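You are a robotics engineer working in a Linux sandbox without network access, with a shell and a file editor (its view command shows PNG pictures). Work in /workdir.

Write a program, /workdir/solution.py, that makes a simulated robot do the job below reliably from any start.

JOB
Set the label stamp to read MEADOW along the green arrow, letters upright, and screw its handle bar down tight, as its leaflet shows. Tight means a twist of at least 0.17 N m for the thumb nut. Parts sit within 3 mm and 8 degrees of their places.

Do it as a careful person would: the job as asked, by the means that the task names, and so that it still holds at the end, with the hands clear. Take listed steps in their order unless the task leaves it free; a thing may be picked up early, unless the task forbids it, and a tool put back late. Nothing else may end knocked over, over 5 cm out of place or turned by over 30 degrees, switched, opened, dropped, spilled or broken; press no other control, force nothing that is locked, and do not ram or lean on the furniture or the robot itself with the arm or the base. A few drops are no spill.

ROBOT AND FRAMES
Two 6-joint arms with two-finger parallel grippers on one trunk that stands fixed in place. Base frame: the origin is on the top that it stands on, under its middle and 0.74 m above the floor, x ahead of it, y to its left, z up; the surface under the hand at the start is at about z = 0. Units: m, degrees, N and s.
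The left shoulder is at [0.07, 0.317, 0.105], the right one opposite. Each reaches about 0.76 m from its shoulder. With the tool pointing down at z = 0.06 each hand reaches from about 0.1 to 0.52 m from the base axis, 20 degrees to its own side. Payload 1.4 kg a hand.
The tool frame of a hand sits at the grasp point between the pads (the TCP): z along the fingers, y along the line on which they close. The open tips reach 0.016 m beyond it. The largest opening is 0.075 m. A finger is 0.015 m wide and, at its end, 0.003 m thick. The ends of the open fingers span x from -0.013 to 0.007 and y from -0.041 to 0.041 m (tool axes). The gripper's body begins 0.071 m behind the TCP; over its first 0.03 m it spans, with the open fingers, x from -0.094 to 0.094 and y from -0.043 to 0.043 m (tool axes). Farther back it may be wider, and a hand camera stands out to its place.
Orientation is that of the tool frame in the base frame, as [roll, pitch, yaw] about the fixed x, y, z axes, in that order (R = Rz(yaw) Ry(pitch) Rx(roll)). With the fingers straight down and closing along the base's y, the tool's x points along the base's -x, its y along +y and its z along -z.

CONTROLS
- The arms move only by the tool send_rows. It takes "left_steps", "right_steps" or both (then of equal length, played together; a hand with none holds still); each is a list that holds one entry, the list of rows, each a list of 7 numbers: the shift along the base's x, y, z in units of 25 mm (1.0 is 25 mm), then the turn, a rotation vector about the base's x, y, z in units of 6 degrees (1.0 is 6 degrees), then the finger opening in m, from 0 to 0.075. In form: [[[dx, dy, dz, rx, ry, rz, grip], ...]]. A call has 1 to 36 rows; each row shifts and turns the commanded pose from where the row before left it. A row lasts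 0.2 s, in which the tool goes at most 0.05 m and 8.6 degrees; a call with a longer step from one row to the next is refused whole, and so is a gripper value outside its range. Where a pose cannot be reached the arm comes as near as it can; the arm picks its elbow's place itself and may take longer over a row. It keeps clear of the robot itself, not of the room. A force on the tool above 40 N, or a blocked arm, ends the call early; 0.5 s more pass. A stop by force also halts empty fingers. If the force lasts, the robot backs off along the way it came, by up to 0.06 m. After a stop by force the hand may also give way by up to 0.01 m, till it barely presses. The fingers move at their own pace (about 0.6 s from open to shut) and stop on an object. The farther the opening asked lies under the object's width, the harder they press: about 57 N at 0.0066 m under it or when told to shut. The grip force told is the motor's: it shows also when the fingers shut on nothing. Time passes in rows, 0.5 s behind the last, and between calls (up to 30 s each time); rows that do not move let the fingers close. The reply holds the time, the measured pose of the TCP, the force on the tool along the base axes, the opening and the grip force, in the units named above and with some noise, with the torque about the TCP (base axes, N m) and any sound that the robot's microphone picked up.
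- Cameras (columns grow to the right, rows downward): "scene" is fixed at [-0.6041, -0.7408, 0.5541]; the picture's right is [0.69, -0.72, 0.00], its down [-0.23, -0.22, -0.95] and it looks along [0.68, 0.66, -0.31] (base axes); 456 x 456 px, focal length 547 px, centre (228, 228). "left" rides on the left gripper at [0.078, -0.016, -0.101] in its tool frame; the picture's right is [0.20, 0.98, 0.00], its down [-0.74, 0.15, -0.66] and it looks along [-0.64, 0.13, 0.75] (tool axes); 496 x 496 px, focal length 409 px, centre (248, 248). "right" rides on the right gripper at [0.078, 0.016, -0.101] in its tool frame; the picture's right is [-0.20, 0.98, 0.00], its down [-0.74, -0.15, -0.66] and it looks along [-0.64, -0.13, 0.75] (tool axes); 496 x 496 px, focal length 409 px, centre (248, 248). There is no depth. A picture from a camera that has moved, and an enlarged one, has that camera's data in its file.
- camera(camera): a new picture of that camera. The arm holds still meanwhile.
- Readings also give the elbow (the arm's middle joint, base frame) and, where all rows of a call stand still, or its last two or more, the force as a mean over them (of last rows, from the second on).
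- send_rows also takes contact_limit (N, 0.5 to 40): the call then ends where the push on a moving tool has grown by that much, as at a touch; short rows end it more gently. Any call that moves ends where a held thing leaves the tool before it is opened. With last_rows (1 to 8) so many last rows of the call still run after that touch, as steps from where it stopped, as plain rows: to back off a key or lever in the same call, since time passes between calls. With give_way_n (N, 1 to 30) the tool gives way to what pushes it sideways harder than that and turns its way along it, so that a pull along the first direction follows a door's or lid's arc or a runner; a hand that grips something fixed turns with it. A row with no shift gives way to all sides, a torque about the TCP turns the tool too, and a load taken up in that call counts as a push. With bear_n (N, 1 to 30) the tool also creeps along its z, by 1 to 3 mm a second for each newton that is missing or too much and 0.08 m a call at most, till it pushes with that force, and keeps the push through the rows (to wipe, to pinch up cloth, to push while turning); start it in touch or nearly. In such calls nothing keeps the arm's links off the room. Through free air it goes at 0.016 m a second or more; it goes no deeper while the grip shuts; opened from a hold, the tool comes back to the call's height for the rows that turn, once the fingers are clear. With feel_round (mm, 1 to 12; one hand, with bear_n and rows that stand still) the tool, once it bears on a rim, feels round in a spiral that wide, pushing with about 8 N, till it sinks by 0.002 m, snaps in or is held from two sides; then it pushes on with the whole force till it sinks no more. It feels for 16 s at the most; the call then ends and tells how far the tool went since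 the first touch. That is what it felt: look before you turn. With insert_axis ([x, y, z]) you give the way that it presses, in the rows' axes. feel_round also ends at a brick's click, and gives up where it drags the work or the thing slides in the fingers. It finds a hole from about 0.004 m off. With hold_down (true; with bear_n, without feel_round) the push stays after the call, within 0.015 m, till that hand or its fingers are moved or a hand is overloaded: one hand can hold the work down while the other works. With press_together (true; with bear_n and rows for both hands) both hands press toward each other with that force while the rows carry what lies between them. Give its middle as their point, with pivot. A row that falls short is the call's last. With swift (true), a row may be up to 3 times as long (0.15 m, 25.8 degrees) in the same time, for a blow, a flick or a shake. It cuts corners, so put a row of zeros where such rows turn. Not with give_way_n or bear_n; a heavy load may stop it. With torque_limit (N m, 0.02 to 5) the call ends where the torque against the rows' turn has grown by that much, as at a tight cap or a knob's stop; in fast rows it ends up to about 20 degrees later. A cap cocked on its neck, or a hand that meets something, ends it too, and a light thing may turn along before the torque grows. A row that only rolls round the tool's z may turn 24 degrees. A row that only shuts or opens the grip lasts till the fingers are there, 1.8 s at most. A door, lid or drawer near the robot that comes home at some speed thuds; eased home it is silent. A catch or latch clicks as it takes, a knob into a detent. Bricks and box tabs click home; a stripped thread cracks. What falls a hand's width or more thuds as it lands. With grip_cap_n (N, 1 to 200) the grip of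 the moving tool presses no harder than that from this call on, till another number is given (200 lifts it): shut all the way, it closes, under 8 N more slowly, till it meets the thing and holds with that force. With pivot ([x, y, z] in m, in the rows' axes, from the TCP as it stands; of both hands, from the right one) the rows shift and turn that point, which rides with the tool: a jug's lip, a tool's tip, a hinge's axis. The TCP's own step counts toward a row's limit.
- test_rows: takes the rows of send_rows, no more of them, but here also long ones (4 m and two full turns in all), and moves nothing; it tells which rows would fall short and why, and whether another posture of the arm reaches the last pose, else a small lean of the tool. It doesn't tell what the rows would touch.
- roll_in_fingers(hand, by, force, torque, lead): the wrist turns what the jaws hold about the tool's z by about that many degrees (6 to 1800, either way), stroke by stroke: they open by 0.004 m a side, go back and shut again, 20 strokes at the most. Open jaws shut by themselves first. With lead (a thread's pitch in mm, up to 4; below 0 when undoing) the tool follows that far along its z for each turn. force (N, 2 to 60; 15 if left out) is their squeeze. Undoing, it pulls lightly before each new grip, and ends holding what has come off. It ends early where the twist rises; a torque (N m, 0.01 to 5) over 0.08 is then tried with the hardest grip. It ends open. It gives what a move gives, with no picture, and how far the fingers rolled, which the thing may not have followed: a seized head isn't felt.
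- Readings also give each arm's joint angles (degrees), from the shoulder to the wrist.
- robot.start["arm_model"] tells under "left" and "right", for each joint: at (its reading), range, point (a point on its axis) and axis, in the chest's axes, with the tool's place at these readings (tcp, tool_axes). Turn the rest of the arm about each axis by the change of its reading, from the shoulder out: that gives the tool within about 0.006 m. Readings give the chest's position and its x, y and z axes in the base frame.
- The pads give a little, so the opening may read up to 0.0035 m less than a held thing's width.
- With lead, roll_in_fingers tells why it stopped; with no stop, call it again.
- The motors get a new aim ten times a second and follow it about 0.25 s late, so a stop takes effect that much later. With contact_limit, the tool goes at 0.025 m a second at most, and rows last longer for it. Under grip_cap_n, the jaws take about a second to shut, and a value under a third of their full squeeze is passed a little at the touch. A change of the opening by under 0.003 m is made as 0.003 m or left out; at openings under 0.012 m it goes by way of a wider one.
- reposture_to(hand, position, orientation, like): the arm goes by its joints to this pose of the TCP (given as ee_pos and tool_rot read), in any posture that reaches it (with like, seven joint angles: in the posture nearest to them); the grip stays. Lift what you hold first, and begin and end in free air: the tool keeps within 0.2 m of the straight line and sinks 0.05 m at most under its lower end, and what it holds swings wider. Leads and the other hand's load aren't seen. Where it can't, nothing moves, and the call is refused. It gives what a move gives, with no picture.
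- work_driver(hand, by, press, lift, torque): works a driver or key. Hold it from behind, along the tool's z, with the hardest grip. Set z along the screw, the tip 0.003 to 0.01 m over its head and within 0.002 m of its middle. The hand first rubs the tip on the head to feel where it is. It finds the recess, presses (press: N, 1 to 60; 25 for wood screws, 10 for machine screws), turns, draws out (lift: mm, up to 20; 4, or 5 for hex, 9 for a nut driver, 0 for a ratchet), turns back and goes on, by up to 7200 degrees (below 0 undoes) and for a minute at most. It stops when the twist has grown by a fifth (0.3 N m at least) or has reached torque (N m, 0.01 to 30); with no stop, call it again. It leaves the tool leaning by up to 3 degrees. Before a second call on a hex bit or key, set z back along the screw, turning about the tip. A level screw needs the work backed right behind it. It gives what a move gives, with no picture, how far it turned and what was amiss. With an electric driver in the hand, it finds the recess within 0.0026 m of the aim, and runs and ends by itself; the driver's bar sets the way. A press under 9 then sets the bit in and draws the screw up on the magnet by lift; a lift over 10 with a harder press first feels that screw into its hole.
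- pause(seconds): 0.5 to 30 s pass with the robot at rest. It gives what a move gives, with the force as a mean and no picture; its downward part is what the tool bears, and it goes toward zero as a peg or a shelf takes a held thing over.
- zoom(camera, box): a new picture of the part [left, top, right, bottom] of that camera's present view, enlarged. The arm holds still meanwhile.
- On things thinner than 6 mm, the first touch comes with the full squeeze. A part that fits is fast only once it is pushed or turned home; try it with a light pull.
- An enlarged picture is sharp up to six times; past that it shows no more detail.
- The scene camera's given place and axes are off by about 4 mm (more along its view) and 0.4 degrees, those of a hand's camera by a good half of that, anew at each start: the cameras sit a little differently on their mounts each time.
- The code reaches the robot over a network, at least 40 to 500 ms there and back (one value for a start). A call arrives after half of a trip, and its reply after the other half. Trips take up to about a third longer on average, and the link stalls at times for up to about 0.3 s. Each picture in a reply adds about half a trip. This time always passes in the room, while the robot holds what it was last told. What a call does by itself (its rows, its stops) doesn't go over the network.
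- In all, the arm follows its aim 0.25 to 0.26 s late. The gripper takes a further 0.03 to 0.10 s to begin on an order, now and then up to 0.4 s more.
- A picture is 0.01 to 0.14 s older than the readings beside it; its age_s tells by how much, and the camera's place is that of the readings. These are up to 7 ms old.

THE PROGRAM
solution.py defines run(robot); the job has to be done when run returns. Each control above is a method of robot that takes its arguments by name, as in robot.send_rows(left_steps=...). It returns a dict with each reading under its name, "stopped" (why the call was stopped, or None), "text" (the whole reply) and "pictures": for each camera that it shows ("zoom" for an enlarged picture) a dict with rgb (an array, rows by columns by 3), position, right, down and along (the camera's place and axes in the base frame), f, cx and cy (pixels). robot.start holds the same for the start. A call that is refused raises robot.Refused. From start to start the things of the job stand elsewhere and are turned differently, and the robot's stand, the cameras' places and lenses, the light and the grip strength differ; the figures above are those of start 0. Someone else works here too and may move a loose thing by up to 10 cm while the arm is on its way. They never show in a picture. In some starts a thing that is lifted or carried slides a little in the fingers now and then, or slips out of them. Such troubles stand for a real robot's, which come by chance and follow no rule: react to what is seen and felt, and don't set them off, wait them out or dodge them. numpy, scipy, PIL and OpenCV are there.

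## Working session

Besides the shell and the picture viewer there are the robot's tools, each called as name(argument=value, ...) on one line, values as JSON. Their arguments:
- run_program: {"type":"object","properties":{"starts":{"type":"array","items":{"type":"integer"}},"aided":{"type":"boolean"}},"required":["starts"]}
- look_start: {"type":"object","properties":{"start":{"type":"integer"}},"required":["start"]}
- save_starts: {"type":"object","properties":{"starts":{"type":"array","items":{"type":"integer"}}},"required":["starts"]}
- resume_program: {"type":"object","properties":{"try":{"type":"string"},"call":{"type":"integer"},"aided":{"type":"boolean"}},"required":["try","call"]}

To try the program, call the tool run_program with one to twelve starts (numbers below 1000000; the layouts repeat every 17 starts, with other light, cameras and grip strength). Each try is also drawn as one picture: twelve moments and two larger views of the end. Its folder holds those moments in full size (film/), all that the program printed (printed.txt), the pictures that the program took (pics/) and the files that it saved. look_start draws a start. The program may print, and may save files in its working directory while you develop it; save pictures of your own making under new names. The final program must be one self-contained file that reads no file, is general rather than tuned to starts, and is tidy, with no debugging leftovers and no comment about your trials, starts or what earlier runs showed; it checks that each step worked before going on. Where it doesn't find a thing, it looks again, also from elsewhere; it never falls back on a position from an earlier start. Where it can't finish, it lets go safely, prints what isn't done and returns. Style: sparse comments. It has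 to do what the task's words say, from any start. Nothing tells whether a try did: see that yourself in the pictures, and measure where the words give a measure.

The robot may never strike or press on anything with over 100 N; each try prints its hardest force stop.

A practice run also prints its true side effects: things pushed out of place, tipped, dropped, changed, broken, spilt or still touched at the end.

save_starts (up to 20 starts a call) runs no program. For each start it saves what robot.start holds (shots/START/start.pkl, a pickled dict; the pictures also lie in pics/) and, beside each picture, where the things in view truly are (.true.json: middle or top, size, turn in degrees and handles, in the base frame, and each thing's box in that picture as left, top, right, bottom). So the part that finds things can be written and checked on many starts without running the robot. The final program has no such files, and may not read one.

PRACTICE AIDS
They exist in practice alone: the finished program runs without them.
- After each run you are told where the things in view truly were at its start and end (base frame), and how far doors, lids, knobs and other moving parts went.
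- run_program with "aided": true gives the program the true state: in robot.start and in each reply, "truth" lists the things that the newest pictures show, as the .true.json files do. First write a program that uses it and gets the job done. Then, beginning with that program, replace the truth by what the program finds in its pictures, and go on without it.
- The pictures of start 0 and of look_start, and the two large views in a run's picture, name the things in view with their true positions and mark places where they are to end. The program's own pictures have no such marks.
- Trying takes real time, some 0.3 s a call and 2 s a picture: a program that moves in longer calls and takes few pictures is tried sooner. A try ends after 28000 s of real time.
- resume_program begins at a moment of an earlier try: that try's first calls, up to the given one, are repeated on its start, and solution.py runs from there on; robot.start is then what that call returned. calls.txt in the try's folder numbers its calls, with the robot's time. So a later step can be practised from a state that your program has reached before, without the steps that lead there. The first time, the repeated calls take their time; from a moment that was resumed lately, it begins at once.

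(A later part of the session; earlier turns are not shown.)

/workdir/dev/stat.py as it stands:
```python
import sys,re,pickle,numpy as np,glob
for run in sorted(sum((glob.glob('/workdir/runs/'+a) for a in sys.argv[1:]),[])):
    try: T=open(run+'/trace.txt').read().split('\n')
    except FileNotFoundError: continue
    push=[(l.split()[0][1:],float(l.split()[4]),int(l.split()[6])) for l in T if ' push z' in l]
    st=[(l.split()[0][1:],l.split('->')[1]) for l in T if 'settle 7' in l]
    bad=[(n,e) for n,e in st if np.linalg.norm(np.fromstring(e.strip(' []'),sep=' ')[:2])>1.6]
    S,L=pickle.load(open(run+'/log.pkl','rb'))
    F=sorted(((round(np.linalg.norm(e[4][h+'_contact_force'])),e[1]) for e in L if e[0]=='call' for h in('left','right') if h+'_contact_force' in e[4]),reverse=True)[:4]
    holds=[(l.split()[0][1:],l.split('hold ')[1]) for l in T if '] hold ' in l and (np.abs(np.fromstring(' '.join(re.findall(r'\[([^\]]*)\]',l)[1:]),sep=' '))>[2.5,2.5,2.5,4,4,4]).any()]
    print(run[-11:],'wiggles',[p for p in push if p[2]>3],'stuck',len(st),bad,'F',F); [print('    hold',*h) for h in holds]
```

run_program(starts=[52,53,57,59,62,64], aided=true)

```text
start 52: the program ran to its end; ended at 1286 s after 709 calls; force stops 0; side effects: none; picture: runs/021_start52/film.png
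truly, at the start (base frame, m): letter block middle [0.451, -0.013, 0.017], turned 80.0 degrees; letter block middle [0.48, 0.28, 0.017], turned 85.0 degrees; letter block middle [0.237, 0.224, 0.017], turned 69.0 degrees; letter block middle [0.472, 0.222, 0.017], turned 166.0 degrees; letter block middle [0.531, 0.35, 0.017], turned -127.0 degrees; letter block middle [0.205, 0.16, 0.017], turned 27.0 degrees; handle bar middle [0.348, -0.338, 0.032], turned 150.0 degrees; thumb nut middle [0.333, -0.118, 0.007], turned -135.0 degrees; thumb nut middle [0.21, -0.189, 0.007], turned 148.0 degrees; letter holder middle [0.337, 0.305, 0.009], turned -90.0 degrees; stamp frame middle [0.352, 0.06, 0.044], turned -90.0 degrees; toy lantern middle [0.242, -0.511, 0.049], turned -90.0 degrees; toadstool cap middle [0.332, -0.54, 0.01], turned -90.0 degrees; toadstool stem middle [0.242, -0.553, 0.033], turned -90.0 degrees; stamp leaflet middle [0.629, 0.065, 0.133], turned -89.0 degrees; toadstool cap middle [0.377, -0.6, 0.01], turned -90.0 degrees
truly, at the end (base frame, m): letter block middle [0.352, 0.116, 0.028], turned -90.0 degrees; letter block middle [0.352, 0.094, 0.028], turned -90.0 degrees; letter block middle [0.352, 0.072, 0.028], turned -90.0 degrees; letter block middle [0.352, 0.05, 0.028], turned -90.0 degrees; letter block middle [0.351, 0.006, 0.028], turned -90.0 degrees; handle bar middle [0.352, 0.061, 0.077], turned 89.0 degrees; thumb nut middle [0.352, 0.145, 0.064], turned 78.0 degrees; thumb nut middle [0.352, -0.025, 0.064], turned -138.0 degrees; toy lantern middle [0.242, -0.511, 0.049], turned -90.0 degrees; toadstool stem middle [0.242, -0.553, 0.033], turned -90.0 degrees; toadstool stem middle [0.242, -0.595, 0.033], turned -90.0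 degrees; letter holder middle [0.337, 0.305, 0.009], turned -90.0 degrees; peg holder middle [0.242, -0.595, 0.01], turned -90.0 degrees; toadstool cap middle [0.332, -0.54, 0.01], turned -90.0 degrees; chimney pot middle [0.242, -0.637, 0.027], turned -90.0 degrees; toadstool stem middle [0.242, -0.679, 0.033], turned -90.0 degrees
calls 709 pics 210 real 1243s cpu 102s rss 306MB
[709 1286s] PRINT Done: the stamp reads MEADOW and both thumb nuts are tight.

start 53: the program ran to its end; ended at 1396 s after 735 calls; force stops 0; side effects: none; picture: runs/021_start53/film.png
truly, at the start (base frame, m): letter block middle [0.205, 0.003, 0.017], turned 96.0 degrees; letter block middle [0.46, 0.027, 0.017], turned 151.0 degrees; letter block middle [0.236, -0.105, 0.017], turned -167.0 degrees; letter block middle [0.426, 0.115, 0.017], turned -166.0 degrees; letter block middle [0.448, 0.171, 0.017], turned -62.0 degrees; letter block middle [0.257, 0.024, 0.017], turned 179.0 degrees; handle bar middle [0.268, -0.411, 0.032], turned 102.0 degrees; thumb nut middle [0.278, -0.226, 0.007], turned 141.0 degrees; thumb nut middle [0.485, -0.295, 0.007], turned 165.0 degrees; letter holder middle [0.337, 0.205, 0.009], turned -90.0 degrees; stamp frame middle [0.352, -0.04, 0.044], turned -90.0 degrees; stamp leaflet middle [0.615, -0.042, 0.133], turned -88.0 degrees; toy lantern middle [0.242, -0.611, 0.049], turned -90.0 degrees; toadstool cap middle [0.332, -0.64, 0.01], turned -90.0 degrees; toadstool stem middle [0.242, -0.653, 0.033], turned -90.0 degrees; toadstool cap middle [0.377, -0.7, 0.01], turned -90.0 degrees
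truly, at the end (base frame, m): letter block middle [0.353, 0.016, 0.028], turned -90.0 degrees; letter block middle [0.353, -0.006, 0.028], turned -90.0 degrees; letter block middle [0.352, -0.029, 0.028], turned -90.0 degrees; letter block middle [0.352, -0.051, 0.028], turned -90.0 degrees; letter block middle [0.352, -0.095, 0.028], turned -90.0 degrees; handle bar middle [0.352, -0.04, 0.077], turned 89.0 degrees; thumb nut middle [0.353, 0.045, 0.064], turned 81.0 degrees; thumb nut middle [0.351, -0.125, 0.064], turned 13.0 degrees; toy lantern middle [0.242, -0.611, 0.049], turned -90.0 degrees; toadstool stem middle [0.242, -0.653, 0.033], turned -90.0 degrees; letter holder middle [0.337, 0.205, 0.009], turned -90.0 degrees; toadstool stem middle [0.242, -0.695, 0.033], turned -90.0 degrees; toadstool cap middle [0.332, -0.64, 0.01], turned -90.0 degrees; peg holder middle [0.242, -0.695, 0.01], turned -90.0 degrees; chimney pot middle [0.242, -0.737, 0.027], turned -90.0 degrees; moss tin middle [0.157, 0.765, 0.01], turned -70.0 degrees
calls 735 pics 215 real 1396s cpu 104s rss 297MB
[369 559s] PRINT Setback: the right arm stopped in row 7 (right hand): the held thing left the tool; the commanded pose is now the measured one
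[735 1395s] PRINT Done: the stamp reads MEADOW and both thumb nuts are tight.

start 57: the program ran to its end; ended at 1460 s after 788 calls; force stops 0; side effects: none; picture: runs/021_start57/film.png
truly, at the start (base frame, m): letter block middle [0.109, -0.066, 0.017], turned -3.0 degrees; letter block middle [0.207, -0.165, 0.017], turned -139.0 degrees; letter block middle [0.435, -0.297, 0.017], turned -108.0 degrees; letter block middle [0.271, -0.098, 0.017], turned -180.0 degrees; letter block middle [0.221, -0.062, 0.017], turned 97.0 degrees; letter block middle [0.464, -0.142, 0.017], turned 165.0 degrees; handle bar middle [0.189, -0.445, 0.032], turned 147.0 degrees; thumb nut middle [0.232, -0.256, 0.007], turned 146.0 degrees; thumb nut middle [0.31, -0.293, 0.007], turned 140.0 degrees; stamp frame middle [0.352, -0.14, 0.044], turned -90.0 degrees; letter holder middle [0.337, 0.105, 0.009], turned -90.0 degrees; stamp leaflet middle [0.629, -0.182, 0.133], turned -90.0 degrees
truly, at the end (base frame, m): letter block middle [0.353, -0.084, 0.028], turned -90.0 degrees; letter block middle [0.352, -0.107, 0.028], turned -90.0 degrees; letter block middle [0.352, -0.128, 0.028], turned -90.0 degrees; letter block middle [0.352, -0.15, 0.028], turned -90.0 degrees; letter block middle [0.352, -0.173, 0.028], turned -90.0 degrees; letter block middle [0.352, -0.195, 0.028], turned -90.0 degrees; handle bar middle [0.352, -0.139, 0.077], turned -90.0 degrees; thumb nut middle [0.352, -0.055, 0.064], turned -18.0 degrees; thumb nut middle [0.351, -0.225, 0.064], turned 92.0 degrees; stamp frame middle [0.352, -0.14, 0.044], turned -90.0 degrees; toy lantern middle [0.242, -0.711, 0.049], turned -90.0 degrees; letter holder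 middle [0.337, 0.105, 0.009], turned -90.0 degrees; toadstool stem middle [0.242, -0.753, 0.033], turned -90.0 degrees; toadstool cap middle [0.332, -0.74, 0.01], turned -90.0 degrees; toadstool stem middle [0.242, -0.795, 0.033], turned -90.0 degrees; peg holder middle [0.242, -0.795, 0.01], turned -90.0 degrees
calls 788 pics 230 real 1403s cpu 183s rss 338MB
[597 1038s] PRINT Setback: the thumb nut 2 is not where it was
[788 1460s] PRINT Done: the stamp reads MEADOW and both thumb nuts are tight.

start 59: the program ran to its end; ended at 1608 s after 890 calls; force stops 0; side effects: none; picture: runs/021_start59/film.png
truly, at the start (base frame, m): letter block middle [0.395, 0.147, 0.017], turned 164.0 degrees; letter block middle [0.397, 0.069, 0.017], turned 77.0 degrees; letter block middle [0.146, 0.286, 0.017], turned -30.0 degrees; letter block middle [0.173, 0.073, 0.017], turned -130.0 degrees; letter block middle [0.205, 0.386, 0.017], turned 82.0 degrees; handle bar middle [0.119, 0.044, 0.032], turned 89.0 degrees; thumb nut middle [0.368, -0.214, 0.007], turned 152.0 degrees; thumb nut middle [0.264, -0.329, 0.007], turned 130.0 degrees; letter holder middle [0.287, 0.255, 0.009], turned -90.0 degrees; stamp leaflet middle [0.562, 0.064, 0.133], turned -88.0 degrees; stamp frame middle [0.302, 0.01, 0.044], turned -90.0 degrees; toadstool stem middle [0.192, -0.603, 0.033], turned -90.0 degrees; toadstool stem middle [0.192, -0.645, 0.033], turned -90.0 degrees; peg holder middle [0.192, -0.645, 0.01], turned -90.0 degrees
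truly, at the end (base frame, m): letter block middle [0.303, 0.066, 0.028], turned -90.0 degrees; letter block middle [0.303, 0.044, 0.028], turned -90.0 degrees; letter block middle [0.302, 0.021, 0.028], turned -90.0 degrees; letter block middle [0.302, -0.001, 0.028], turned -90.0 degrees; letter block middle [0.302, -0.044, 0.028], turned -90.0 degrees; handle bar middle [0.302, 0.01, 0.077], turned 90.0 degrees; thumb nut middle [0.302, -0.075, 0.064], turned 165.0 degrees; thumb nut middle [0.303, 0.095, 0.064], turned 112.0 degrees; toy lantern middle [0.192, -0.561, 0.049], turned -90.0 degrees; toadstool stem middle [0.192, -0.603, 0.033], turned -90.0 degrees; letter holder middle [0.287, 0.255, 0.009], turned -90.0 degrees; toadstool stem middle [0.192, -0.645, 0.033], turned -90.0 degrees; toadstool cap middle [0.282, -0.59, 0.01], turned -90.0 degrees; peg holder middle [0.192, -0.645, 0.01], turned -90.0 degrees; chimney pot middle [0.192, -0.687, 0.027], turned -90.0 degrees; toadstool cap middle [0.327, -0.65, 0.01], turned -90.0 degrees
calls 890 pics 263 real 1482s cpu 123s rss 319MB
[170 264s] PRINT Setback: the left arm stopped in row 6 (left hand): the held thing left the tool; the commanded pose is now the measured one
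[362 529s] PRINT Setback: the letter O is not where it was
[890 1608s] PRINT Done: the stamp reads MEADOW and both thumb nuts are tight.

start 62: the program ran to its end; ended at 1304 s after 772 calls; force stops 0; side effects: none; picture: runs/021_start62/film.png
truly, at the start (base frame, m): letter block middle [0.136, 0.234, 0.017], turned 4.0 degrees; letter block middle [0.492, 0.084, 0.017], turned -109.0 degrees; letter block middle [0.458, 0.25, 0.017], turned 3.0 degrees; letter block middle [0.435, 0.43, 0.017], turned -5.0 degrees; letter block middle [0.254, 0.138, 0.017], turned 23.0 degrees; letter block middle [0.224, -0.008, 0.017], turned 31.0 degrees; handle bar middle [0.223, -0.195, 0.032], turned -19.0 degrees; thumb nut middle [0.452, -0.027, 0.007], turned 178.0 degrees; thumb nut middle [0.379, -0.114, 0.007], turned -32.0 degrees; letter holder middle [0.337, 0.305, 0.009], turned -90.0 degrees; stamp frame middle [0.352, 0.06, 0.044], turned -90.0 degrees; toy lantern middle [0.242, -0.511, 0.049], turned -90.0 degrees; toadstool cap middle [0.332, -0.54, 0.01], turned -90.0 degrees; toadstool stem middle [0.242, -0.553, 0.033], turned -90.0 degrees; toadstool stem middle [0.242, -0.595, 0.033], turned -90.0 degrees; peg holder middle [0.242, -0.595, 0.01], turned -90.0 degrees
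truly, at the end (base frame, m): letter block middle [0.352, 0.115, 0.028], turned -90.0 degrees; letter block middle [0.353, 0.093, 0.028], turned -90.0 degrees; letter block middle [0.352, 0.071, 0.028], turned -90.0 degrees; letter block middle [0.352, 0.049, 0.028], turned -90.0 degrees; letter block middle [0.351, 0.005, 0.028], turned -90.0 degrees; handle bar middle [0.352, 0.06, 0.077], turned -91.0 degrees; thumb nut middle [0.353, 0.145, 0.064], turned 24.0 degrees; thumb nut middle [0.351, -0.025, 0.064], turned -58.0 degrees; toy lantern middle [0.242, -0.511, 0.049], turned -90.0 degrees; toadstool stem middle [0.242, -0.553, 0.033], turned -90.0 degrees; toadstool stem middle [0.242, -0.595, 0.033], turned -90.0 degrees; letter holder middle [0.337, 0.305, 0.009], turned -90.0 degrees; peg holder middle [0.242, -0.595, 0.01], turned -90.0 degrees; toadstool cap middle [0.332, -0.54, 0.01], turned -90.0 degrees; chimney pot middle [0.242, -0.637, 0.027], turned -90.0 degrees; toadstool stem middle [0.242, -0.679, 0.033], turned -90.0 degrees
calls 772 pics 224 real 1331s cpu 105s rss 302MB
[196 256s] PRINT Setback: the letter D is not where it was
[731 1258s] PRINT Setback: the right arm fell short
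[746 1272s] PRINT Setback: the right arm fell short
[772 1304s] PRINT Done: the stamp reads MEADOW and both thumb nuts are tight.

start 64: the program ran to its end; ended at 1545 s after 878 calls; force stops 0; side effects: none; picture: runs/021_start64/film.png
truly, at the start (base frame, m): letter block middle [0.436, 0.177, 0.017], turned 23.0 degrees; letter block middle [0.162, 0.075, 0.017], turned 53.0 degrees; letter block middle [0.528, 0.117, 0.017], turned 20.0 degrees; letter block middle [0.421, -0.113, 0.017], turned -14.0 degrees; letter block middle [0.275, 0.034, 0.017], turned -44.0 degrees; letter block middle [0.27, -0.013, 0.017], turned -109.0 degrees; handle bar middle [0.189, -0.49, 0.032], turned 45.0 degrees; thumb nut middle [0.204, -0.011, 0.007], turned -175.0 degrees; thumb nut middle [0.199, -0.351, 0.007], turned -93.0 degrees; letter holder middle [0.337, 0.155, 0.009], turned -90.0 degrees; stamp frame middle [0.352, -0.09, 0.044], turned -90.0 degrees; stamp leaflet middle [0.631, -0.149, 0.133], turned -86.0 degrees; toy lantern middle [0.242, -0.661, 0.049], turned -90.0 degrees; toadstool stem middle [0.242, -0.703, 0.033], turned -90.0 degrees
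truly, at the end (base frame, m): letter block middle [0.352, -0.035, 0.028], turned -90.0 degrees; letter block middle [0.352, -0.057, 0.028], turned -90.0 degrees; letter block middle [0.352, -0.08, 0.028], turned -90.0 degrees; letter block middle [0.352, -0.101, 0.028], turned -90.0 degrees; letter block middle [0.352, -0.124, 0.028], turned -90.0 degrees; letter block middle [0.351, -0.146, 0.028], turned -90.0 degrees; handle bar middle [0.351, -0.091, 0.077], turned 90.0 degrees; thumb nut middle [0.352, -0.005, 0.064], turned -10.0 degrees; thumb nut middle [0.352, -0.175, 0.064], turned -154.0 degrees; toy lantern middle [0.242, -0.661, 0.049], turned -90.0 degrees; letter holder middle [0.337, 0.155, 0.009], turned -90.0 degrees; toadstool stem middle [0.242, -0.703, 0.033], turned -90.0 degrees; toadstool stem middle [0.242, -0.745, 0.033], turned -90.0 degrees; toadstool cap middle [0.332, -0.69, 0.01], turned -90.0 degrees; peg holder middle [0.242, -0.745, 0.01], turned -90.0 degrees; chimney pot middle [0.242, -0.787, 0.027], turned -90.0 degrees
calls 878 pics 241 real 1430s cpu 114s rss 324MB
[209 316s] PRINT Setback: the left hand does not get to its place
[218 326s] PRINT Setback: the letter A is not where it was
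[878 1545s] PRINT Done: the stamp reads MEADOW and both thumb nuts are tight.
```

View /workdir/runs/021_start59/film.png

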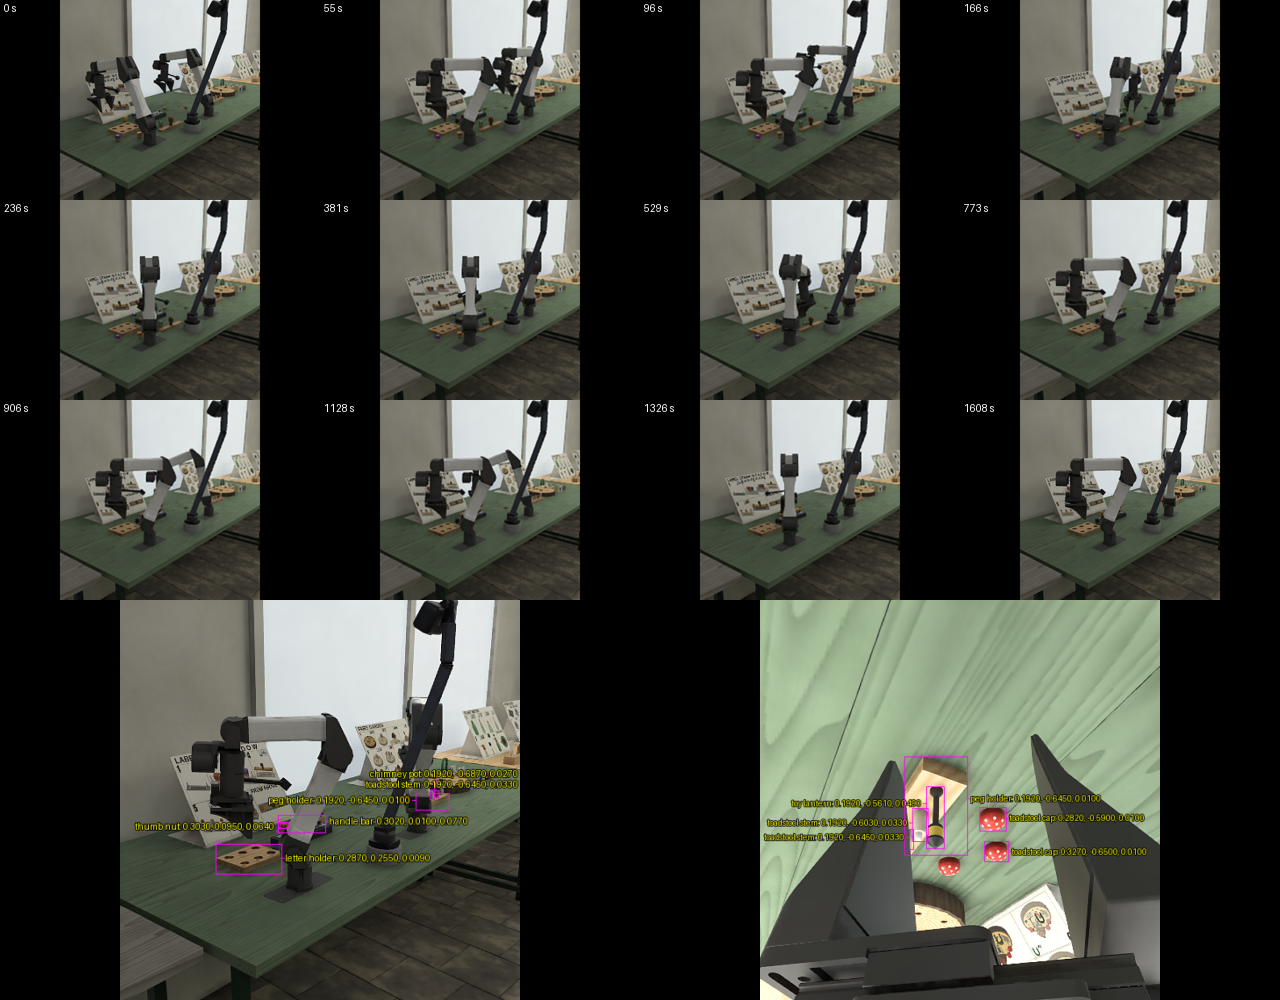

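```bash
cd /workdir; python3 dev/stat.py '021_*'; for d in runs/021_*; do echo == $d; grep "SETBACK\|STOPPED\|SHORT\|SOUND\|CRASH" $d/trace.txt | cut -c1-200; done
```

```text
021_start52 wiggles [] stuck 0 [] F [(8, 144), (7, 310), (7, 255), (7, 201)]
021_start53 wiggles [] stuck 1 [] F [(9, 242), (9, 166), (8, 197), (7, 567)]
021_start57 wiggles [] stuck 1 [] F [(10, 341), (8, 200), (7, 203), (6, 757)]
021_start59 wiggles [] stuck 1 [('122', ' [-1.8  1.5 -4.9  0.  -0.  -0.2]')] F [(8, 350), (6, 734), (6, 551), (6, 517)]
    hold 431 letter O 0.98 n100 w23.1 [-0.3 -0.   2.6] [ 0.  -1.8 -0.5]
021_start62 wiggles [] stuck 4 [('178', ' [-1.6  0.8 -6.8  0.7  0.1 -0.1]')] F [(10, 258), (10, 147), (8, 547), (8, 110)]
021_start64 wiggles [] stuck 5 [('209', ' [-1.9  0.2 -5.5  0.2  1.  -0. ]'), ('324', ' [-1.3  1.1 -4.4  0.7  0.6 -0. ]')] F [(16, 215), (10, 417), (7, 420), (7, 378)]
== runs/021_start52
[20 37s] SETBACK no free way for the right arm
[499 859s] STOPPED send_rows stopped in row 3 (right hand): the torque grew by the amount asked; the commanded pose is now the measured one
[663 1224s] STOPPED send_rows stopped in row 30 (left hand): the torque grew by the amount asked; the commanded pose is now the measured one
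== runs/021_start53
[369 559s] STOPPED send_rows stopped in row 7 (right hand): the held thing left the tool; the commanded pose is now the measured one
[369 559s] SETBACK the right arm stopped in row 7 (right hand): the held thing left the tool; the commanded pose is now the measured one
[370 561s] SETBACK the thumb nut 1 slipped out
[510 917s] STOPPED send_rows stopped in row 29 (right hand): the torque grew by the amount asked; the commanded pose is now the measured one
[687 1330s] STOPPED send_rows stopped in row 17 (left hand): the torque grew by the amount asked; the commanded pose is now the measured one
== runs/021_start57
[562 1000s] STOPPED send_rows stopped in row 24 (right hand): the torque grew by the amount asked; the commanded pose is now the measured one
[597 1038s] SETBACK the thumb nut 2 is not where it was
[746 1406s] STOPPED send_rows stopped in row 31 (right hand): the torque grew by the amount asked; the commanded pose is now the measured one
== runs/021_start59
[170 264s] STOPPED send_rows stopped in row 6 (left hand): the held thing left the tool; the commanded pose is now the measured one
[170 264s] SETBACK the left arm stopped in row 6 (left hand): the held thing left the tool; the commanded pose is now the measured one
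[171 265s] SETBACK the letter E slipped out
[362 529s] SETBACK the letter O is not where it was
[654 1128s] STOPPED send_rows stopped in row 30 (right hand): the torque grew by the amount asked; the commanded pose is now the measured one
[840 1537s] STOPPED send_rows stopped in row 32 (left hand): the torque grew by the amount asked; the commanded pose is now the measured one
== runs/021_start62
[196 256s] SETBACK the letter D is not where it was
[528 858s] STOPPED send_rows stopped in row 3 (right hand): the torque grew by the amount asked; the commanded pose is now the measured one
[690 1208s] STOPPED send_rows stopped in row 29 (left hand): the torque grew by the amount asked; the commanded pose is now the measured one
[731 1258s] SHORT ["right hand out of reach, approached as far as the arm can: row 1 (row 1: the arm can't take that pose from this posture; short by 0.0 m and 4.0 degrees)"]
[731 1258s] SETBACK the right arm fell short
[746 1272s] SHORT ["right hand out of reach, approached as far as the arm can: row 1 (row 1: the arm can't take that pose from this posture; short by 0.0 m and 4.0 degrees)"]
[746 1272s] SETBACK the right arm fell short
== runs/021_start64
[209 316s] SETBACK the left hand does not get to its place
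[218 326s] SETBACK the letter A is not where it was
[643 1072s] STOPPED send_rows stopped in row 7 (left hand): the torque grew by the amount asked; the commanded pose is now the measured one
[825 1472s] STOPPED send_rows stopped in row 31 (right hand): the torque grew by the amount asked; the commanded pose is now the measured one
```

```bash
cd /workdir; cat src/0_base.py src/3_arm.py
```

```text
"""Sets the label stamp to MEADOW, lays the handle bar on its studs and screws both thumb nuts tight."""
import re
from collections import Counter

import cv2
import numpy as np
from scipy.spatial import ConvexHull
from scipy.spatial.transform import Rotation

MM = 0.001
DEG = np.pi / 180
EX, EY, EZ = np.eye(3)
DOWN = np.diag([-1.0, 1.0, -1.0])


class Setback(Exception):
    """A step did not work; the job looks again and retries."""


# ---------------------------------------------------------------- geometry

def rot(w):
    return cv2.Rodrigues(np.asarray(w, float))[0]


def unrot(R):
    return Rotation.from_matrix(R).as_rotvec()


def rx(deg):
    return rot(EX * deg * DEG)


def ry(deg):
    return rot(EY * deg * DEG)


def rz(deg):
    return rot(EZ * deg * DEG)


def pose(R=np.eye(3), p=(0, 0, 0)):
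    T = np.eye(4)
    T[:3, :3], T[:3, 3] = R, p
    return T


def shift(x=0.0, y=0.0, z=0.0):
    return pose(p=(x, y, z))


def about(point, R):
    return pose(R, point - R @ point)


def inv(T):
    return pose(T[:3, :3].T, -T[:3, :3].T @ T[:3, 3])


def carry(T, P):
    return np.asarray(P) @ T[:3, :3].T + T[:3, 3]


def nudge(X, d):
    return X @ pose(rot(d[3:]), d[:3])


def gap(A, B):
    D = inv(A) @ B
    return np.r_[D[:3, 3], unrot(D[:3, :3])]


def apart(A, B):
    """Distance in m and angle in degrees between two poses."""
    d = gap(A, B)
    return norm(d[:3]), norm(d[3:]) / DEG


def norm(v):
    return np.linalg.norm(v, axis=-1)


def bearing(v):
    return np.arctan2(v[1], v[0]) / DEG


def corners(x, y, z):
    return np.array([[a, b, c] for a in x for b in y for c in z], float)


def ring(r, z, x=0.0, n=16):
    a = np.arange(n) * 2 * np.pi / n
    return np.c_[x + r * np.cos(a), r * np.sin(a), np.full(n, float(z))]


def rect(x0, x1, y0, y1, z):
    return np.array([[x0, y0, z], [x1, y0, z], [x1, y1, z], [x0, y1, z]], float)


class Chain:
    """One arm's kinematics. Angles: base, shoulder, elbow, wrist pitch, wrist yaw, roll; 0 with the tool down."""
    USED = [0, 1, 3, 4, 5, 6]
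    ZERO = np.array([0, 0, 90, 90, 90, 0.0])
    AXES = np.array([EZ, EY, EY, EY, EX, EZ])

    def __init__(self, start, hand):
        model, chest = start["arm_model"][hand], np.array(start["chest position"])
        at, span, point, axis = (np.array(model[k], float)[self.USED] for k in ("at", "range", "point", "axis"))
        T, points, axes = np.eye(4), [], []
        for a, p, d in zip(axis, point + chest, self.ZERO - at):
            points.append(carry(T, p))
            axes.append(T[:3, :3] @ a)
            T = T @ about(p, rot(a / norm(a) * d * DEG))
        sign = np.sign((np.array(axes) * self.AXES).sum(1))
        self.low, self.high = np.sort((span - self.ZERO[:, None]) * sign[:, None], axis=1).T
        self.low[2] = max(self.low[2], -62)  # a straighter elbow no longer holds its aim
        self.points = np.array(points)
        self.points[:, 1] = self.points[0, 1]
        self.points[4:, 0], self.points[4:, 2] = points[5][0], points[4][2]
        self.tcp = carry(T, np.array(model["tcp"]) + chest)
        self.tcp[1] = self.points[0, 1]
        self.base = self.points[0] * [1, 1, 0]

    def fk(self, q):
        T = np.eye(4)
        for a, p, d in zip(self.AXES, self.points, q):
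            T = T @ about(p, rot(a * d * DEG))
        return T @ pose(DOWN, self.tcp)

    def ik(self, T):
        """Takes one pose or an array of them; gives NaN out of reach."""
        R = T[..., :3, :3] @ DOWN
        x, y, z = np.moveaxis(T[..., :3, 3] - R @ (self.tcp - self.points[4]) - self.base, -1, 0)
        base = np.arctan2(y, x)
        c, s = np.cos(base)[..., None], np.sin(base)[..., None]
        out, across = c * R[..., 0, :] + s * R[..., 1, :], c * R[..., 1, :] - s * R[..., 0, :]
        pitch = np.arctan2(out[..., 2], R[..., 2, 2])
        yaw, roll = -np.arcsin(np.clip(across[..., 2], -1, 1)), np.arctan2(across[..., 0], across[..., 1])
        shoulder, elbow, wrist, centre = (self.points[1:5] - self.base) @ [1j, 0, 1]
        d = z + 1j * np.hypot(x, y) - (centre - wrist) * np.exp(1j * pitch) - shoulder
        upper, fore = elbow - shoulder, wrist - elbow
        a, b, c = abs(upper), abs(fore), abs(d)
        with np.errstate(invalid="ignore"):
            q1 = np.angle(d / upper) - np.arccos((a * a + c * c - b * b) / (2 * a * c))
            q2 = np.arccos((c * c - a * a - b * b) / (2 * a * b)) - np.angle(fore / upper)
        return np.stack([base, q1, q2, pitch - q1 - q2, yaw, roll], -1) / DEG

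    def margin(self, q):
        return np.nan_to_num(np.minimum(q - self.low, self.high - q).min(-1), nan=-90)


# ---------------------------------------------------------------- what is known about arms and things

class Belief:
    """A Kalman filter over the errors of both arms and the poses of the things."""

    def __init__(self):
        self.x, self.P = np.zeros(0), np.zeros((0, 0))

    def add(self, sigma):
        part = slice(len(self.x), len(self.x) + len(sigma))
        self.x, self.P = np.pad(self.x, (0, len(sigma))), np.pad(self.P, (0, len(sigma)))
        self.fade(part, 0, sigma)
        return part

    def fade(self, part, keep, sigma):
        self.x[part] *= keep
        self.P[part] *= keep
        self.P[:, part] *= keep
        self.P[part, part] += np.diag(np.square(sigma))

    def expect(self, arm, thing):
        """The thing's pose in the arm's camera, and how that depends on the state."""
        X = inv(arm.camera()) @ thing.pose
        H = np.zeros((6, len(self.x)))
        for i in np.r_[arm.part, thing.part, thing.carrier.part if thing.carrier else slice(0)]:
            self.x[i] += 1e-5
            H[:, i] = gap(X, inv(arm.camera()) @ thing.pose) / 1e-5
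            self.x[i] -= 1e-5
        return X, H

    def surprise(self, arm, thing, seen, noise):
        X, H = self.expect(arm, thing)
        e = gap(X, seen)
        return e @ np.linalg.solve(H @ self.P @ H.T + noise, e)

    def update(self, arm, thing, seen, noise):
        before = self.x.copy()
        for _ in range(2):
            X, H = self.expect(arm, thing)
            K = np.linalg.solve(H @ self.P @ H.T + noise, H @ self.P).T
            self.x = before + K @ (gap(X, seen) + H @ (self.x - before))
        A = np.eye(len(self.x)) - K @ H
        self.P = A @ self.P @ A.T + K @ noise @ K.T


class Thing:
    def __init__(self, belief, name, kind, shape, hue=0j):
        self.belief, self.name, self.kind, self.shape, self.hue = belief, name, kind, shape, hue
        self.part, self.home, self.last = belief.add(np.ones(6)), None, None
        self.carrier, self.shunned = None, 0
        self.points = np.vstack([solid.points for solid in shape.solids])
        self.middle = (self.points.min(0) + self.points.max(0)) / 2
        self.radius = norm(self.points - self.middle).max()
        self.bulk = np.vstack([self.points * [u, 1, 1] for u in np.linspace(1, 0, int(self.radius / 0.012) + 1)])

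    @property
    def known(self):
        return self.carrier.known if self.carrier else self.home is not None

    @property
    def pose(self):
        d, X = self.belief.x[self.part], self.carrier.pose @ self.home if self.carrier else self.home
        return pose(rot(d[3:]) @ X[:3, :3], X[:3, 3] + d[:3])

    @property
    def seat(self):
        return inv(self.carrier.pose) @ self.pose

    @property
    def centre(self):
        return carry(self.pose, self.middle)

    def put(self, X, across, turn, height=0.2 * MM, tilt=0.1, carrier=None):
        """Gives the thing a pose and its doubts; with a carrier, in the carrier's frame."""
        self.lose(self.last)
        self.home, self.carrier = X, carrier
        self.belief.fade(self.part, 0, [across, across, height, tilt * DEG, tilt * DEG, turn * DEG])
        if carrier:
            carrier.shape.riders[self.shape] = X

    def loosen(self, across, turn, height=0.0, tilt=0.0):
        self.belief.fade(self.part, 1, [across, across, height, tilt * DEG, tilt * DEG, turn * DEG])

    def lose(self, last):
        if self.carrier:
            del self.carrier.shape.riders[self.shape]
        self.last, self.home, self.carrier = last, None, None

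    def rests(self):
        """The ways in which the thing can rest on the table, its middle over the origin; upright first."""
        turns = [rx(0), rx(90), rx(-90), ry(90), ry(-90), rx(180)][:{"block": 6, "nut": 6, "bar": 3}.get(self.kind, 1)]
        return [self.flat(pose(R, -R @ self.middle)) for R in turns]

    def flat(self, X):
        """The nearest pose in which the thing rests on the table."""
        k = np.abs(X[2, :3]).argmax()
        up = X[:3, k] * np.sign(X[2, k])
        lean = np.cross(up, EZ)
        X = about(carry(X, self.middle), rot(lean * np.arccos(min(up[2], 1)) / (norm(lean) + 1e-12))) @ X
        return shift(z=-carry(X, self.points)[:, 2].min()) @ X


# ---------------------------------------------------------------- one arm with its hand and camera

class Arm:
    # Joint offsets, sag, play and passing errors in degrees; then the base's pose and the hand's turn.
    DOUBT = np.r_[1.0, 1.5, 1.5, 2.0, 2.0, 2.0, 0, 0.7, 0.7, 0.5, 0.5, 0, 0.15, 0.05, 0.05, 0.1, 0.1, 0.1,
                  [2 * MM] * 3, [0.2 * DEG] * 3, [0.25 * DEG] * 3, [0.15] * 6]
    WIDE = 0.075
    TUCKED = np.array([0, -25, 25, -5, 0, 0.0])

    def __init__(self, robot, hand, belief):
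        self.robot, self.hand, self.belief = robot, hand, belief
        self.chain, self.part = Chain(robot.start, hand), belief.add(self.DOUBT)
        self.side = np.sign(self.chain.base[1])
        # How far each joint trails its aim when it moves up and when it moves down.
        self.lag = np.array([[0.42, 1.2, 0.85, 0.65, 0.85, 0.8], [-0.42, -1.45, -1.1, -0.65, -0.85, -0.8]])
        self.q, self.aim, self.slack, self.trim = None, None, np.zeros(6), np.zeros((2, 6))
        self.opening, self.load, self.grasp, self.hold, self.tuned = self.WIDE, None, None, None, False
        self.note(robot.start)
        self.view = View(robot.start["pictures"][hand])
        self.mount = inv(self.chain.fk(self.q)) @ self.view.told

    def note(self, reply):
        R = Rotation.from_euler("xyz", reply[self.hand + "_tool_rot"], degrees=True).as_matrix()
        self.width, self.twist = reply[self.hand + "_grip_width"], reply[self.hand + "_wrist_torque"][2]
        self.posture = reply[self.hand + "_joint angles"]
        self.moved_to(self.chain.ik(pose(R, reply[self.hand + "_ee_pos"])))
        return reply

    def moved_to(self, q):
        if self.q is not None:
            self.slack = np.clip(self.slack + (q - self.q) / 0.3, -1, 1)
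            keep = np.exp(-norm(q - self.q) / 30)
            passing = slice(self.part.stop - 6, self.part.stop)
            self.belief.fade(passing, keep, self.DOUBT[-6:] * np.sqrt(1 - keep ** 2))
        self.q = q

    def bend(self, q):
        x = self.belief.x[self.part]
        upper, fore, tool = np.moveaxis(np.cumsum(q[..., 1:4], -1), -1, 0) * DEG
        weight = np.stack([0 * tool, np.sin(upper) + 0.6 * np.cos(fore), np.cos(fore), np.sin(tool),
                           np.sin(q[..., 4] * DEG), 0 * tool], -1)
        return x[:6] + x[6:12] * weight + x[12:18] * self.slack + x[27:]

    def ends(self):
        x = self.belief.x[self.part]
        return shift(*x[18:21]) @ about(self.chain.base, rot(x[21:24])), pose(rot(x[24:27]))

    def tool(self, q=None):
        """Where the tool truly is at these readings."""
        q = self.q if q is None else q
        base, hand = self.ends()
        return base @ self.chain.fk(q + self.bend(q)) @ hand

    def joints(self, T):
        base, hand = self.ends()
        q = self.chain.ik(inv(base) @ T @ inv(hand))
        return q - self.bend(q - self.bend(q))

    def camera(self):
        return self.tool() @ self.mount

    def see(self, box=None):
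        if box is None:
            return View(self.robot.camera(camera=self.hand)["pictures"][self.hand])
        return View(self.robot.zoom(camera=self.hand, box=box)["pictures"]["zoom"])

    def find_mount(self):
        """Places the camera on the hand by the outline of the open fingers."""
        view, shape, told = self.see(), fingers_shape(self.width), inv(self.mount)
        X = pose(told[:3, :3], slide(view, shape, [told], 22)[0][1][:3, 3])
        fit = Fit([view], shape, X, told, np.diag([3 * MM] * 3 + [0.1 * DEG] * 3) ** 2, (10, 6, 4, 3, 2))
        if fit.share > 0.75:
            self.mount = inv(fit.X)
        return fit.share > 0.75

    def take_aim(self):
        """Makes the commanded pose known again: a stop resets it, and it creeps over many rows."""
        aim = np.clip(self.q, self.chain.low + 1, self.chain.high - 1)
        T = self.chain.fk(aim)
        angles = Rotation.from_matrix(T[:3, :3]).as_euler("xyz", degrees=True).tolist()
        try:
            self.note(self.robot.reposture_to(hand=self.hand, position=T[:3, 3].tolist(), orientation=angles,
                                              like=self.posture))
            self.aim = aim
        except self.robot.Refused:
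            self.aim = self.q if self.aim is None else self.aim

    def steps(self, aims):
        """The shift and turn from each aim to the next, in the units of a row."""
        if self.aim is None:
            self.take_aim()
        poses = [self.chain.fk(q) for q in (self.aim, *aims)]
        return [np.r_[(B - A)[:3, 3] / 0.025, unrot(B[:3, :3] @ A[:3, :3].T) / DEG / 6] for A, B in zip(poses, poses[1:])]

    def barred(self, path):
        """Which postures of this path the robot would stop short of, to keep clear of itself."""
        rows = [step.tolist() + [self.opening] for step in self.steps(path)]
        short = re.search(r"fall short: row ([\d, ]+)", self.robot.test_rows(**{self.hand + "_steps": [rows]})["text"])
        return [int(n) - 1 for n in re.findall(r"\d+", short[1])] if short else []

    def cramped(self, T):
        """A cost for working at T: the more, the nearer the robot's body or other arm is; inf if it is in the way."""
        ways = [-EZ / 2, *(d / norm(d) for d in np.array([self.chain.base - T[:3, 3], -T[:3, 3]]) * [1, 1, 0])]
        down = [*self.rise(T, 0.05)[::-2], self.joints(T)]
        tucked = np.r_[down[0][0], self.TUCKED[1:5], down[0][5]]
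        probes = [(0.0, q) for q in (*np.linspace(self.q, tucked, 5)[1:], *np.linspace(tucked, down[0], 4)[1:-1])]
        probes += [(np.inf, q) for q in down]
        for cost, distance in ((np.inf, 0.005), (12.0, 0.010), (4.0, 0.016)):
            near = self.joints(np.array([shift(*distance * way) @ T for way in ways]))
            probes += [(cost, q) for q in near[self.chain.margin(near) > 0]]
        return max((probes[i][0] for i in self.barred([q for _, q in probes])), default=0.0)

    def send(self, aims, **options):
        aims, rows = np.clip(aims, self.chain.low + 0.3, self.chain.high - 0.3), []
        for step in self.steps(aims):
            n = int(max(norm(step[:3]) / 1.9, norm(step[3:]) / 1.4)) + 1
            rows += [(step / n).tolist() + [self.opening]] * n
        self.aim = aims[-1]
        return all(self.play(rows[i:i + 36], **options) for i in range(0, len(rows), 36))

    def play(self, rows, **options):
        """False if the rows ended at the torque limit that was asked for."""
        reply = self.note(self.robot.send_rows(**{self.hand + "_steps": [rows]}, **options))
        stopped = reply["stopped"] or ("fell short" if "out of reach" in reply["text"] else "")
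        if stopped:
            self.aim = None
            if "torque_limit" not in options or "torque" not in stopped:
                raise Setback(f"the {self.hand} arm {stopped}")
        return not stopped

    def ahead(self, path):
        """Aims that lead each joint along the path by its friction, and the way in which each last moves."""
        aims, at, way = [], self.q, np.zeros(6)
        for q in path:
            moves = np.abs(q - at) > 0.04
            way, at = np.where(moves, np.sign(q - at), way), np.where(moves, q, at)
            aims.append(at + (way > 0) * self.lag[0] + (way < 0) * self.lag[1])
        return aims, way

    def follow(self, path, pace=0.04, press=False, **options):
        path = np.vstack([self.q, path])
        steps = [apart(self.chain.fk(a), self.chain.fk(b)) for a, b in zip(path, path[1:])]
        cost = np.c_[np.array(steps) / [pace, 200 * pace], np.abs(np.diff(path, axis=0)) / (200 * pace)].max(1)
        cost = np.r_[0, np.cumsum(cost + 1e-6)]
        t = np.linspace(0, 1, int(1.4 * cost[-1]) + 2)[1:]
        t = cost[-1] * (t - 0.4 * np.sin(2 * np.pi * t) / (2 * np.pi))
        aims, way = self.ahead(np.array([np.interp(t, cost, column) for column in path.T]).T)
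        far = np.abs(path[-1] - self.q) > 1.0
        arrived = self.send(aims + [aims[-1]] * 2 + ([] if press else [path[-1]]), **options)
        if not press:
            short = np.clip(path[-1] - self.q, -0.5, 0.5)
            self.lag += 0.15 * short * far * np.array([way > 0, way < 0])
        return arrived

    def line(self, T, start=None):
        A = self.tool() if start is None else start
        turn, (length, angle) = unrot(T[:3, :3] @ A[:3, :3].T), apart(A, T)
        t = np.linspace(0, 1, int(max(length / 0.005, angle / 3)) + 2)[1:]
        path = self.joints(np.array([pose(rot(turn * u) @ A[:3, :3], A[:3, 3] + u * (T - A)[:3, 3]) for u in t]))
        if self.chain.margin(path).min() < -1:
            raise Setback(f"the {self.hand} arm cannot reach")
        return path

    def rise(self, T, height):
        """A path up from T. It draws away from the arm's base if that is near, and leans out as far as the wrist needs."""
        out = (T[:3, 3] - self.chain.base) * [1, 1, 0]
        near, out = max(0.15 - norm(out), 0), out / norm(out)
        leans = np.array([about(T[:3, 3], rot(np.cross(out, EZ) * a * DEG)) @ T for a in np.arange(0, 50, 0.5)])
        path = []
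        for z in np.linspace(0, height, int(height / 0.008) + 2)[1:]:
            q = self.joints(shift(*z * EZ + out * np.clip(0.6 * z - 0.004, 0, near)) @ leans)
            margin = np.minimum(self.chain.margin(q), 2.5)
            if margin.max() < 0:
                break
            path.append(q[margin.argmax()])
        return path or [self.joints(T)]

    def miss(self, T, point, q):
        now = self.tool(q)
        return np.r_[carry(T, point) - carry(now, point), unrot(T[:3, :3] @ now[:3, :3].T)]

    def settle(self, T, point, within, above=0.0, tries=7):
        """Fine moves till the point of the tool is on its place in T, or will be once the shoulder sinks by `above`.

        The shoulder and the elbow stick and jump, so they are only used for larger errors. True if nothing had to move.
        """
        for attempt in range(tries):
            e = self.miss(T, point, self.q)
            J = np.array([e - self.miss(T, point, self.q + d) for d in np.eye(6) * 0.1]).T / 0.1
            sink = e[2] / J[2, 1]
            coarse = abs(e[2] + above) > 2.5 * MM
            if above:
                e = self.miss(T, point, self.q + np.eye(6)[1] * sink)
            coarse |= norm(e[3:5]) > 2.2 * DEG
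            if not coarse and norm(e[:2]) < within and abs(e[5]) < 0.5 * DEG + within / 0.1:
                return attempt == 0
            if coarse:
                dq = self.joints(T) - self.q + np.eye(6)[1] * above / J[2, 1]
            else:
                weight = np.array([1 / MM, 1 / MM, 0.2 / MM, 0.15 / DEG, 0.15 / DEG, 1 / DEG])
                A = np.vstack([J * weight[:, None], np.diag([0.1, 0.01 if above else 99, 99, 0.1, 0.1, 0.1])])
                dq = np.linalg.lstsq(A, np.r_[e * weight, np.zeros(6)], rcond=None)[0] * [1, 0, 0, 1, 1, 1]
            if self.chain.margin(self.q + dq) < -1:
                raise Setback(f"the {self.hand} arm cannot reach")
            self.inch(dq)
        return False

    def inch(self, dq):
        """A short move. What a joint fell short by, or went too far, is added to its next one."""
        goal, way = self.q + dq, np.array([dq > 0.03, dq < -0.03])
        aim = goal + ((self.lag + self.trim) * way).sum(0)
        self.send([aim] * 3 + [goal + (self.lag + self.trim).mean(0)])
        short = goal - self.q
        stuck = np.abs(short) > 0.7 * np.abs(dq)
        self.trim = np.clip(self.trim + way * (0.6 * np.clip(short, -0.4, 0.4) + 0.04 * stuck * np.sign(dq)), -0.6, 0.6)

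    def grip(self, opening, **options):
        self.opening = min(float(opening), self.WIDE)
        self.play([[0] * 6 + [self.opening]] * 2, **options)
```

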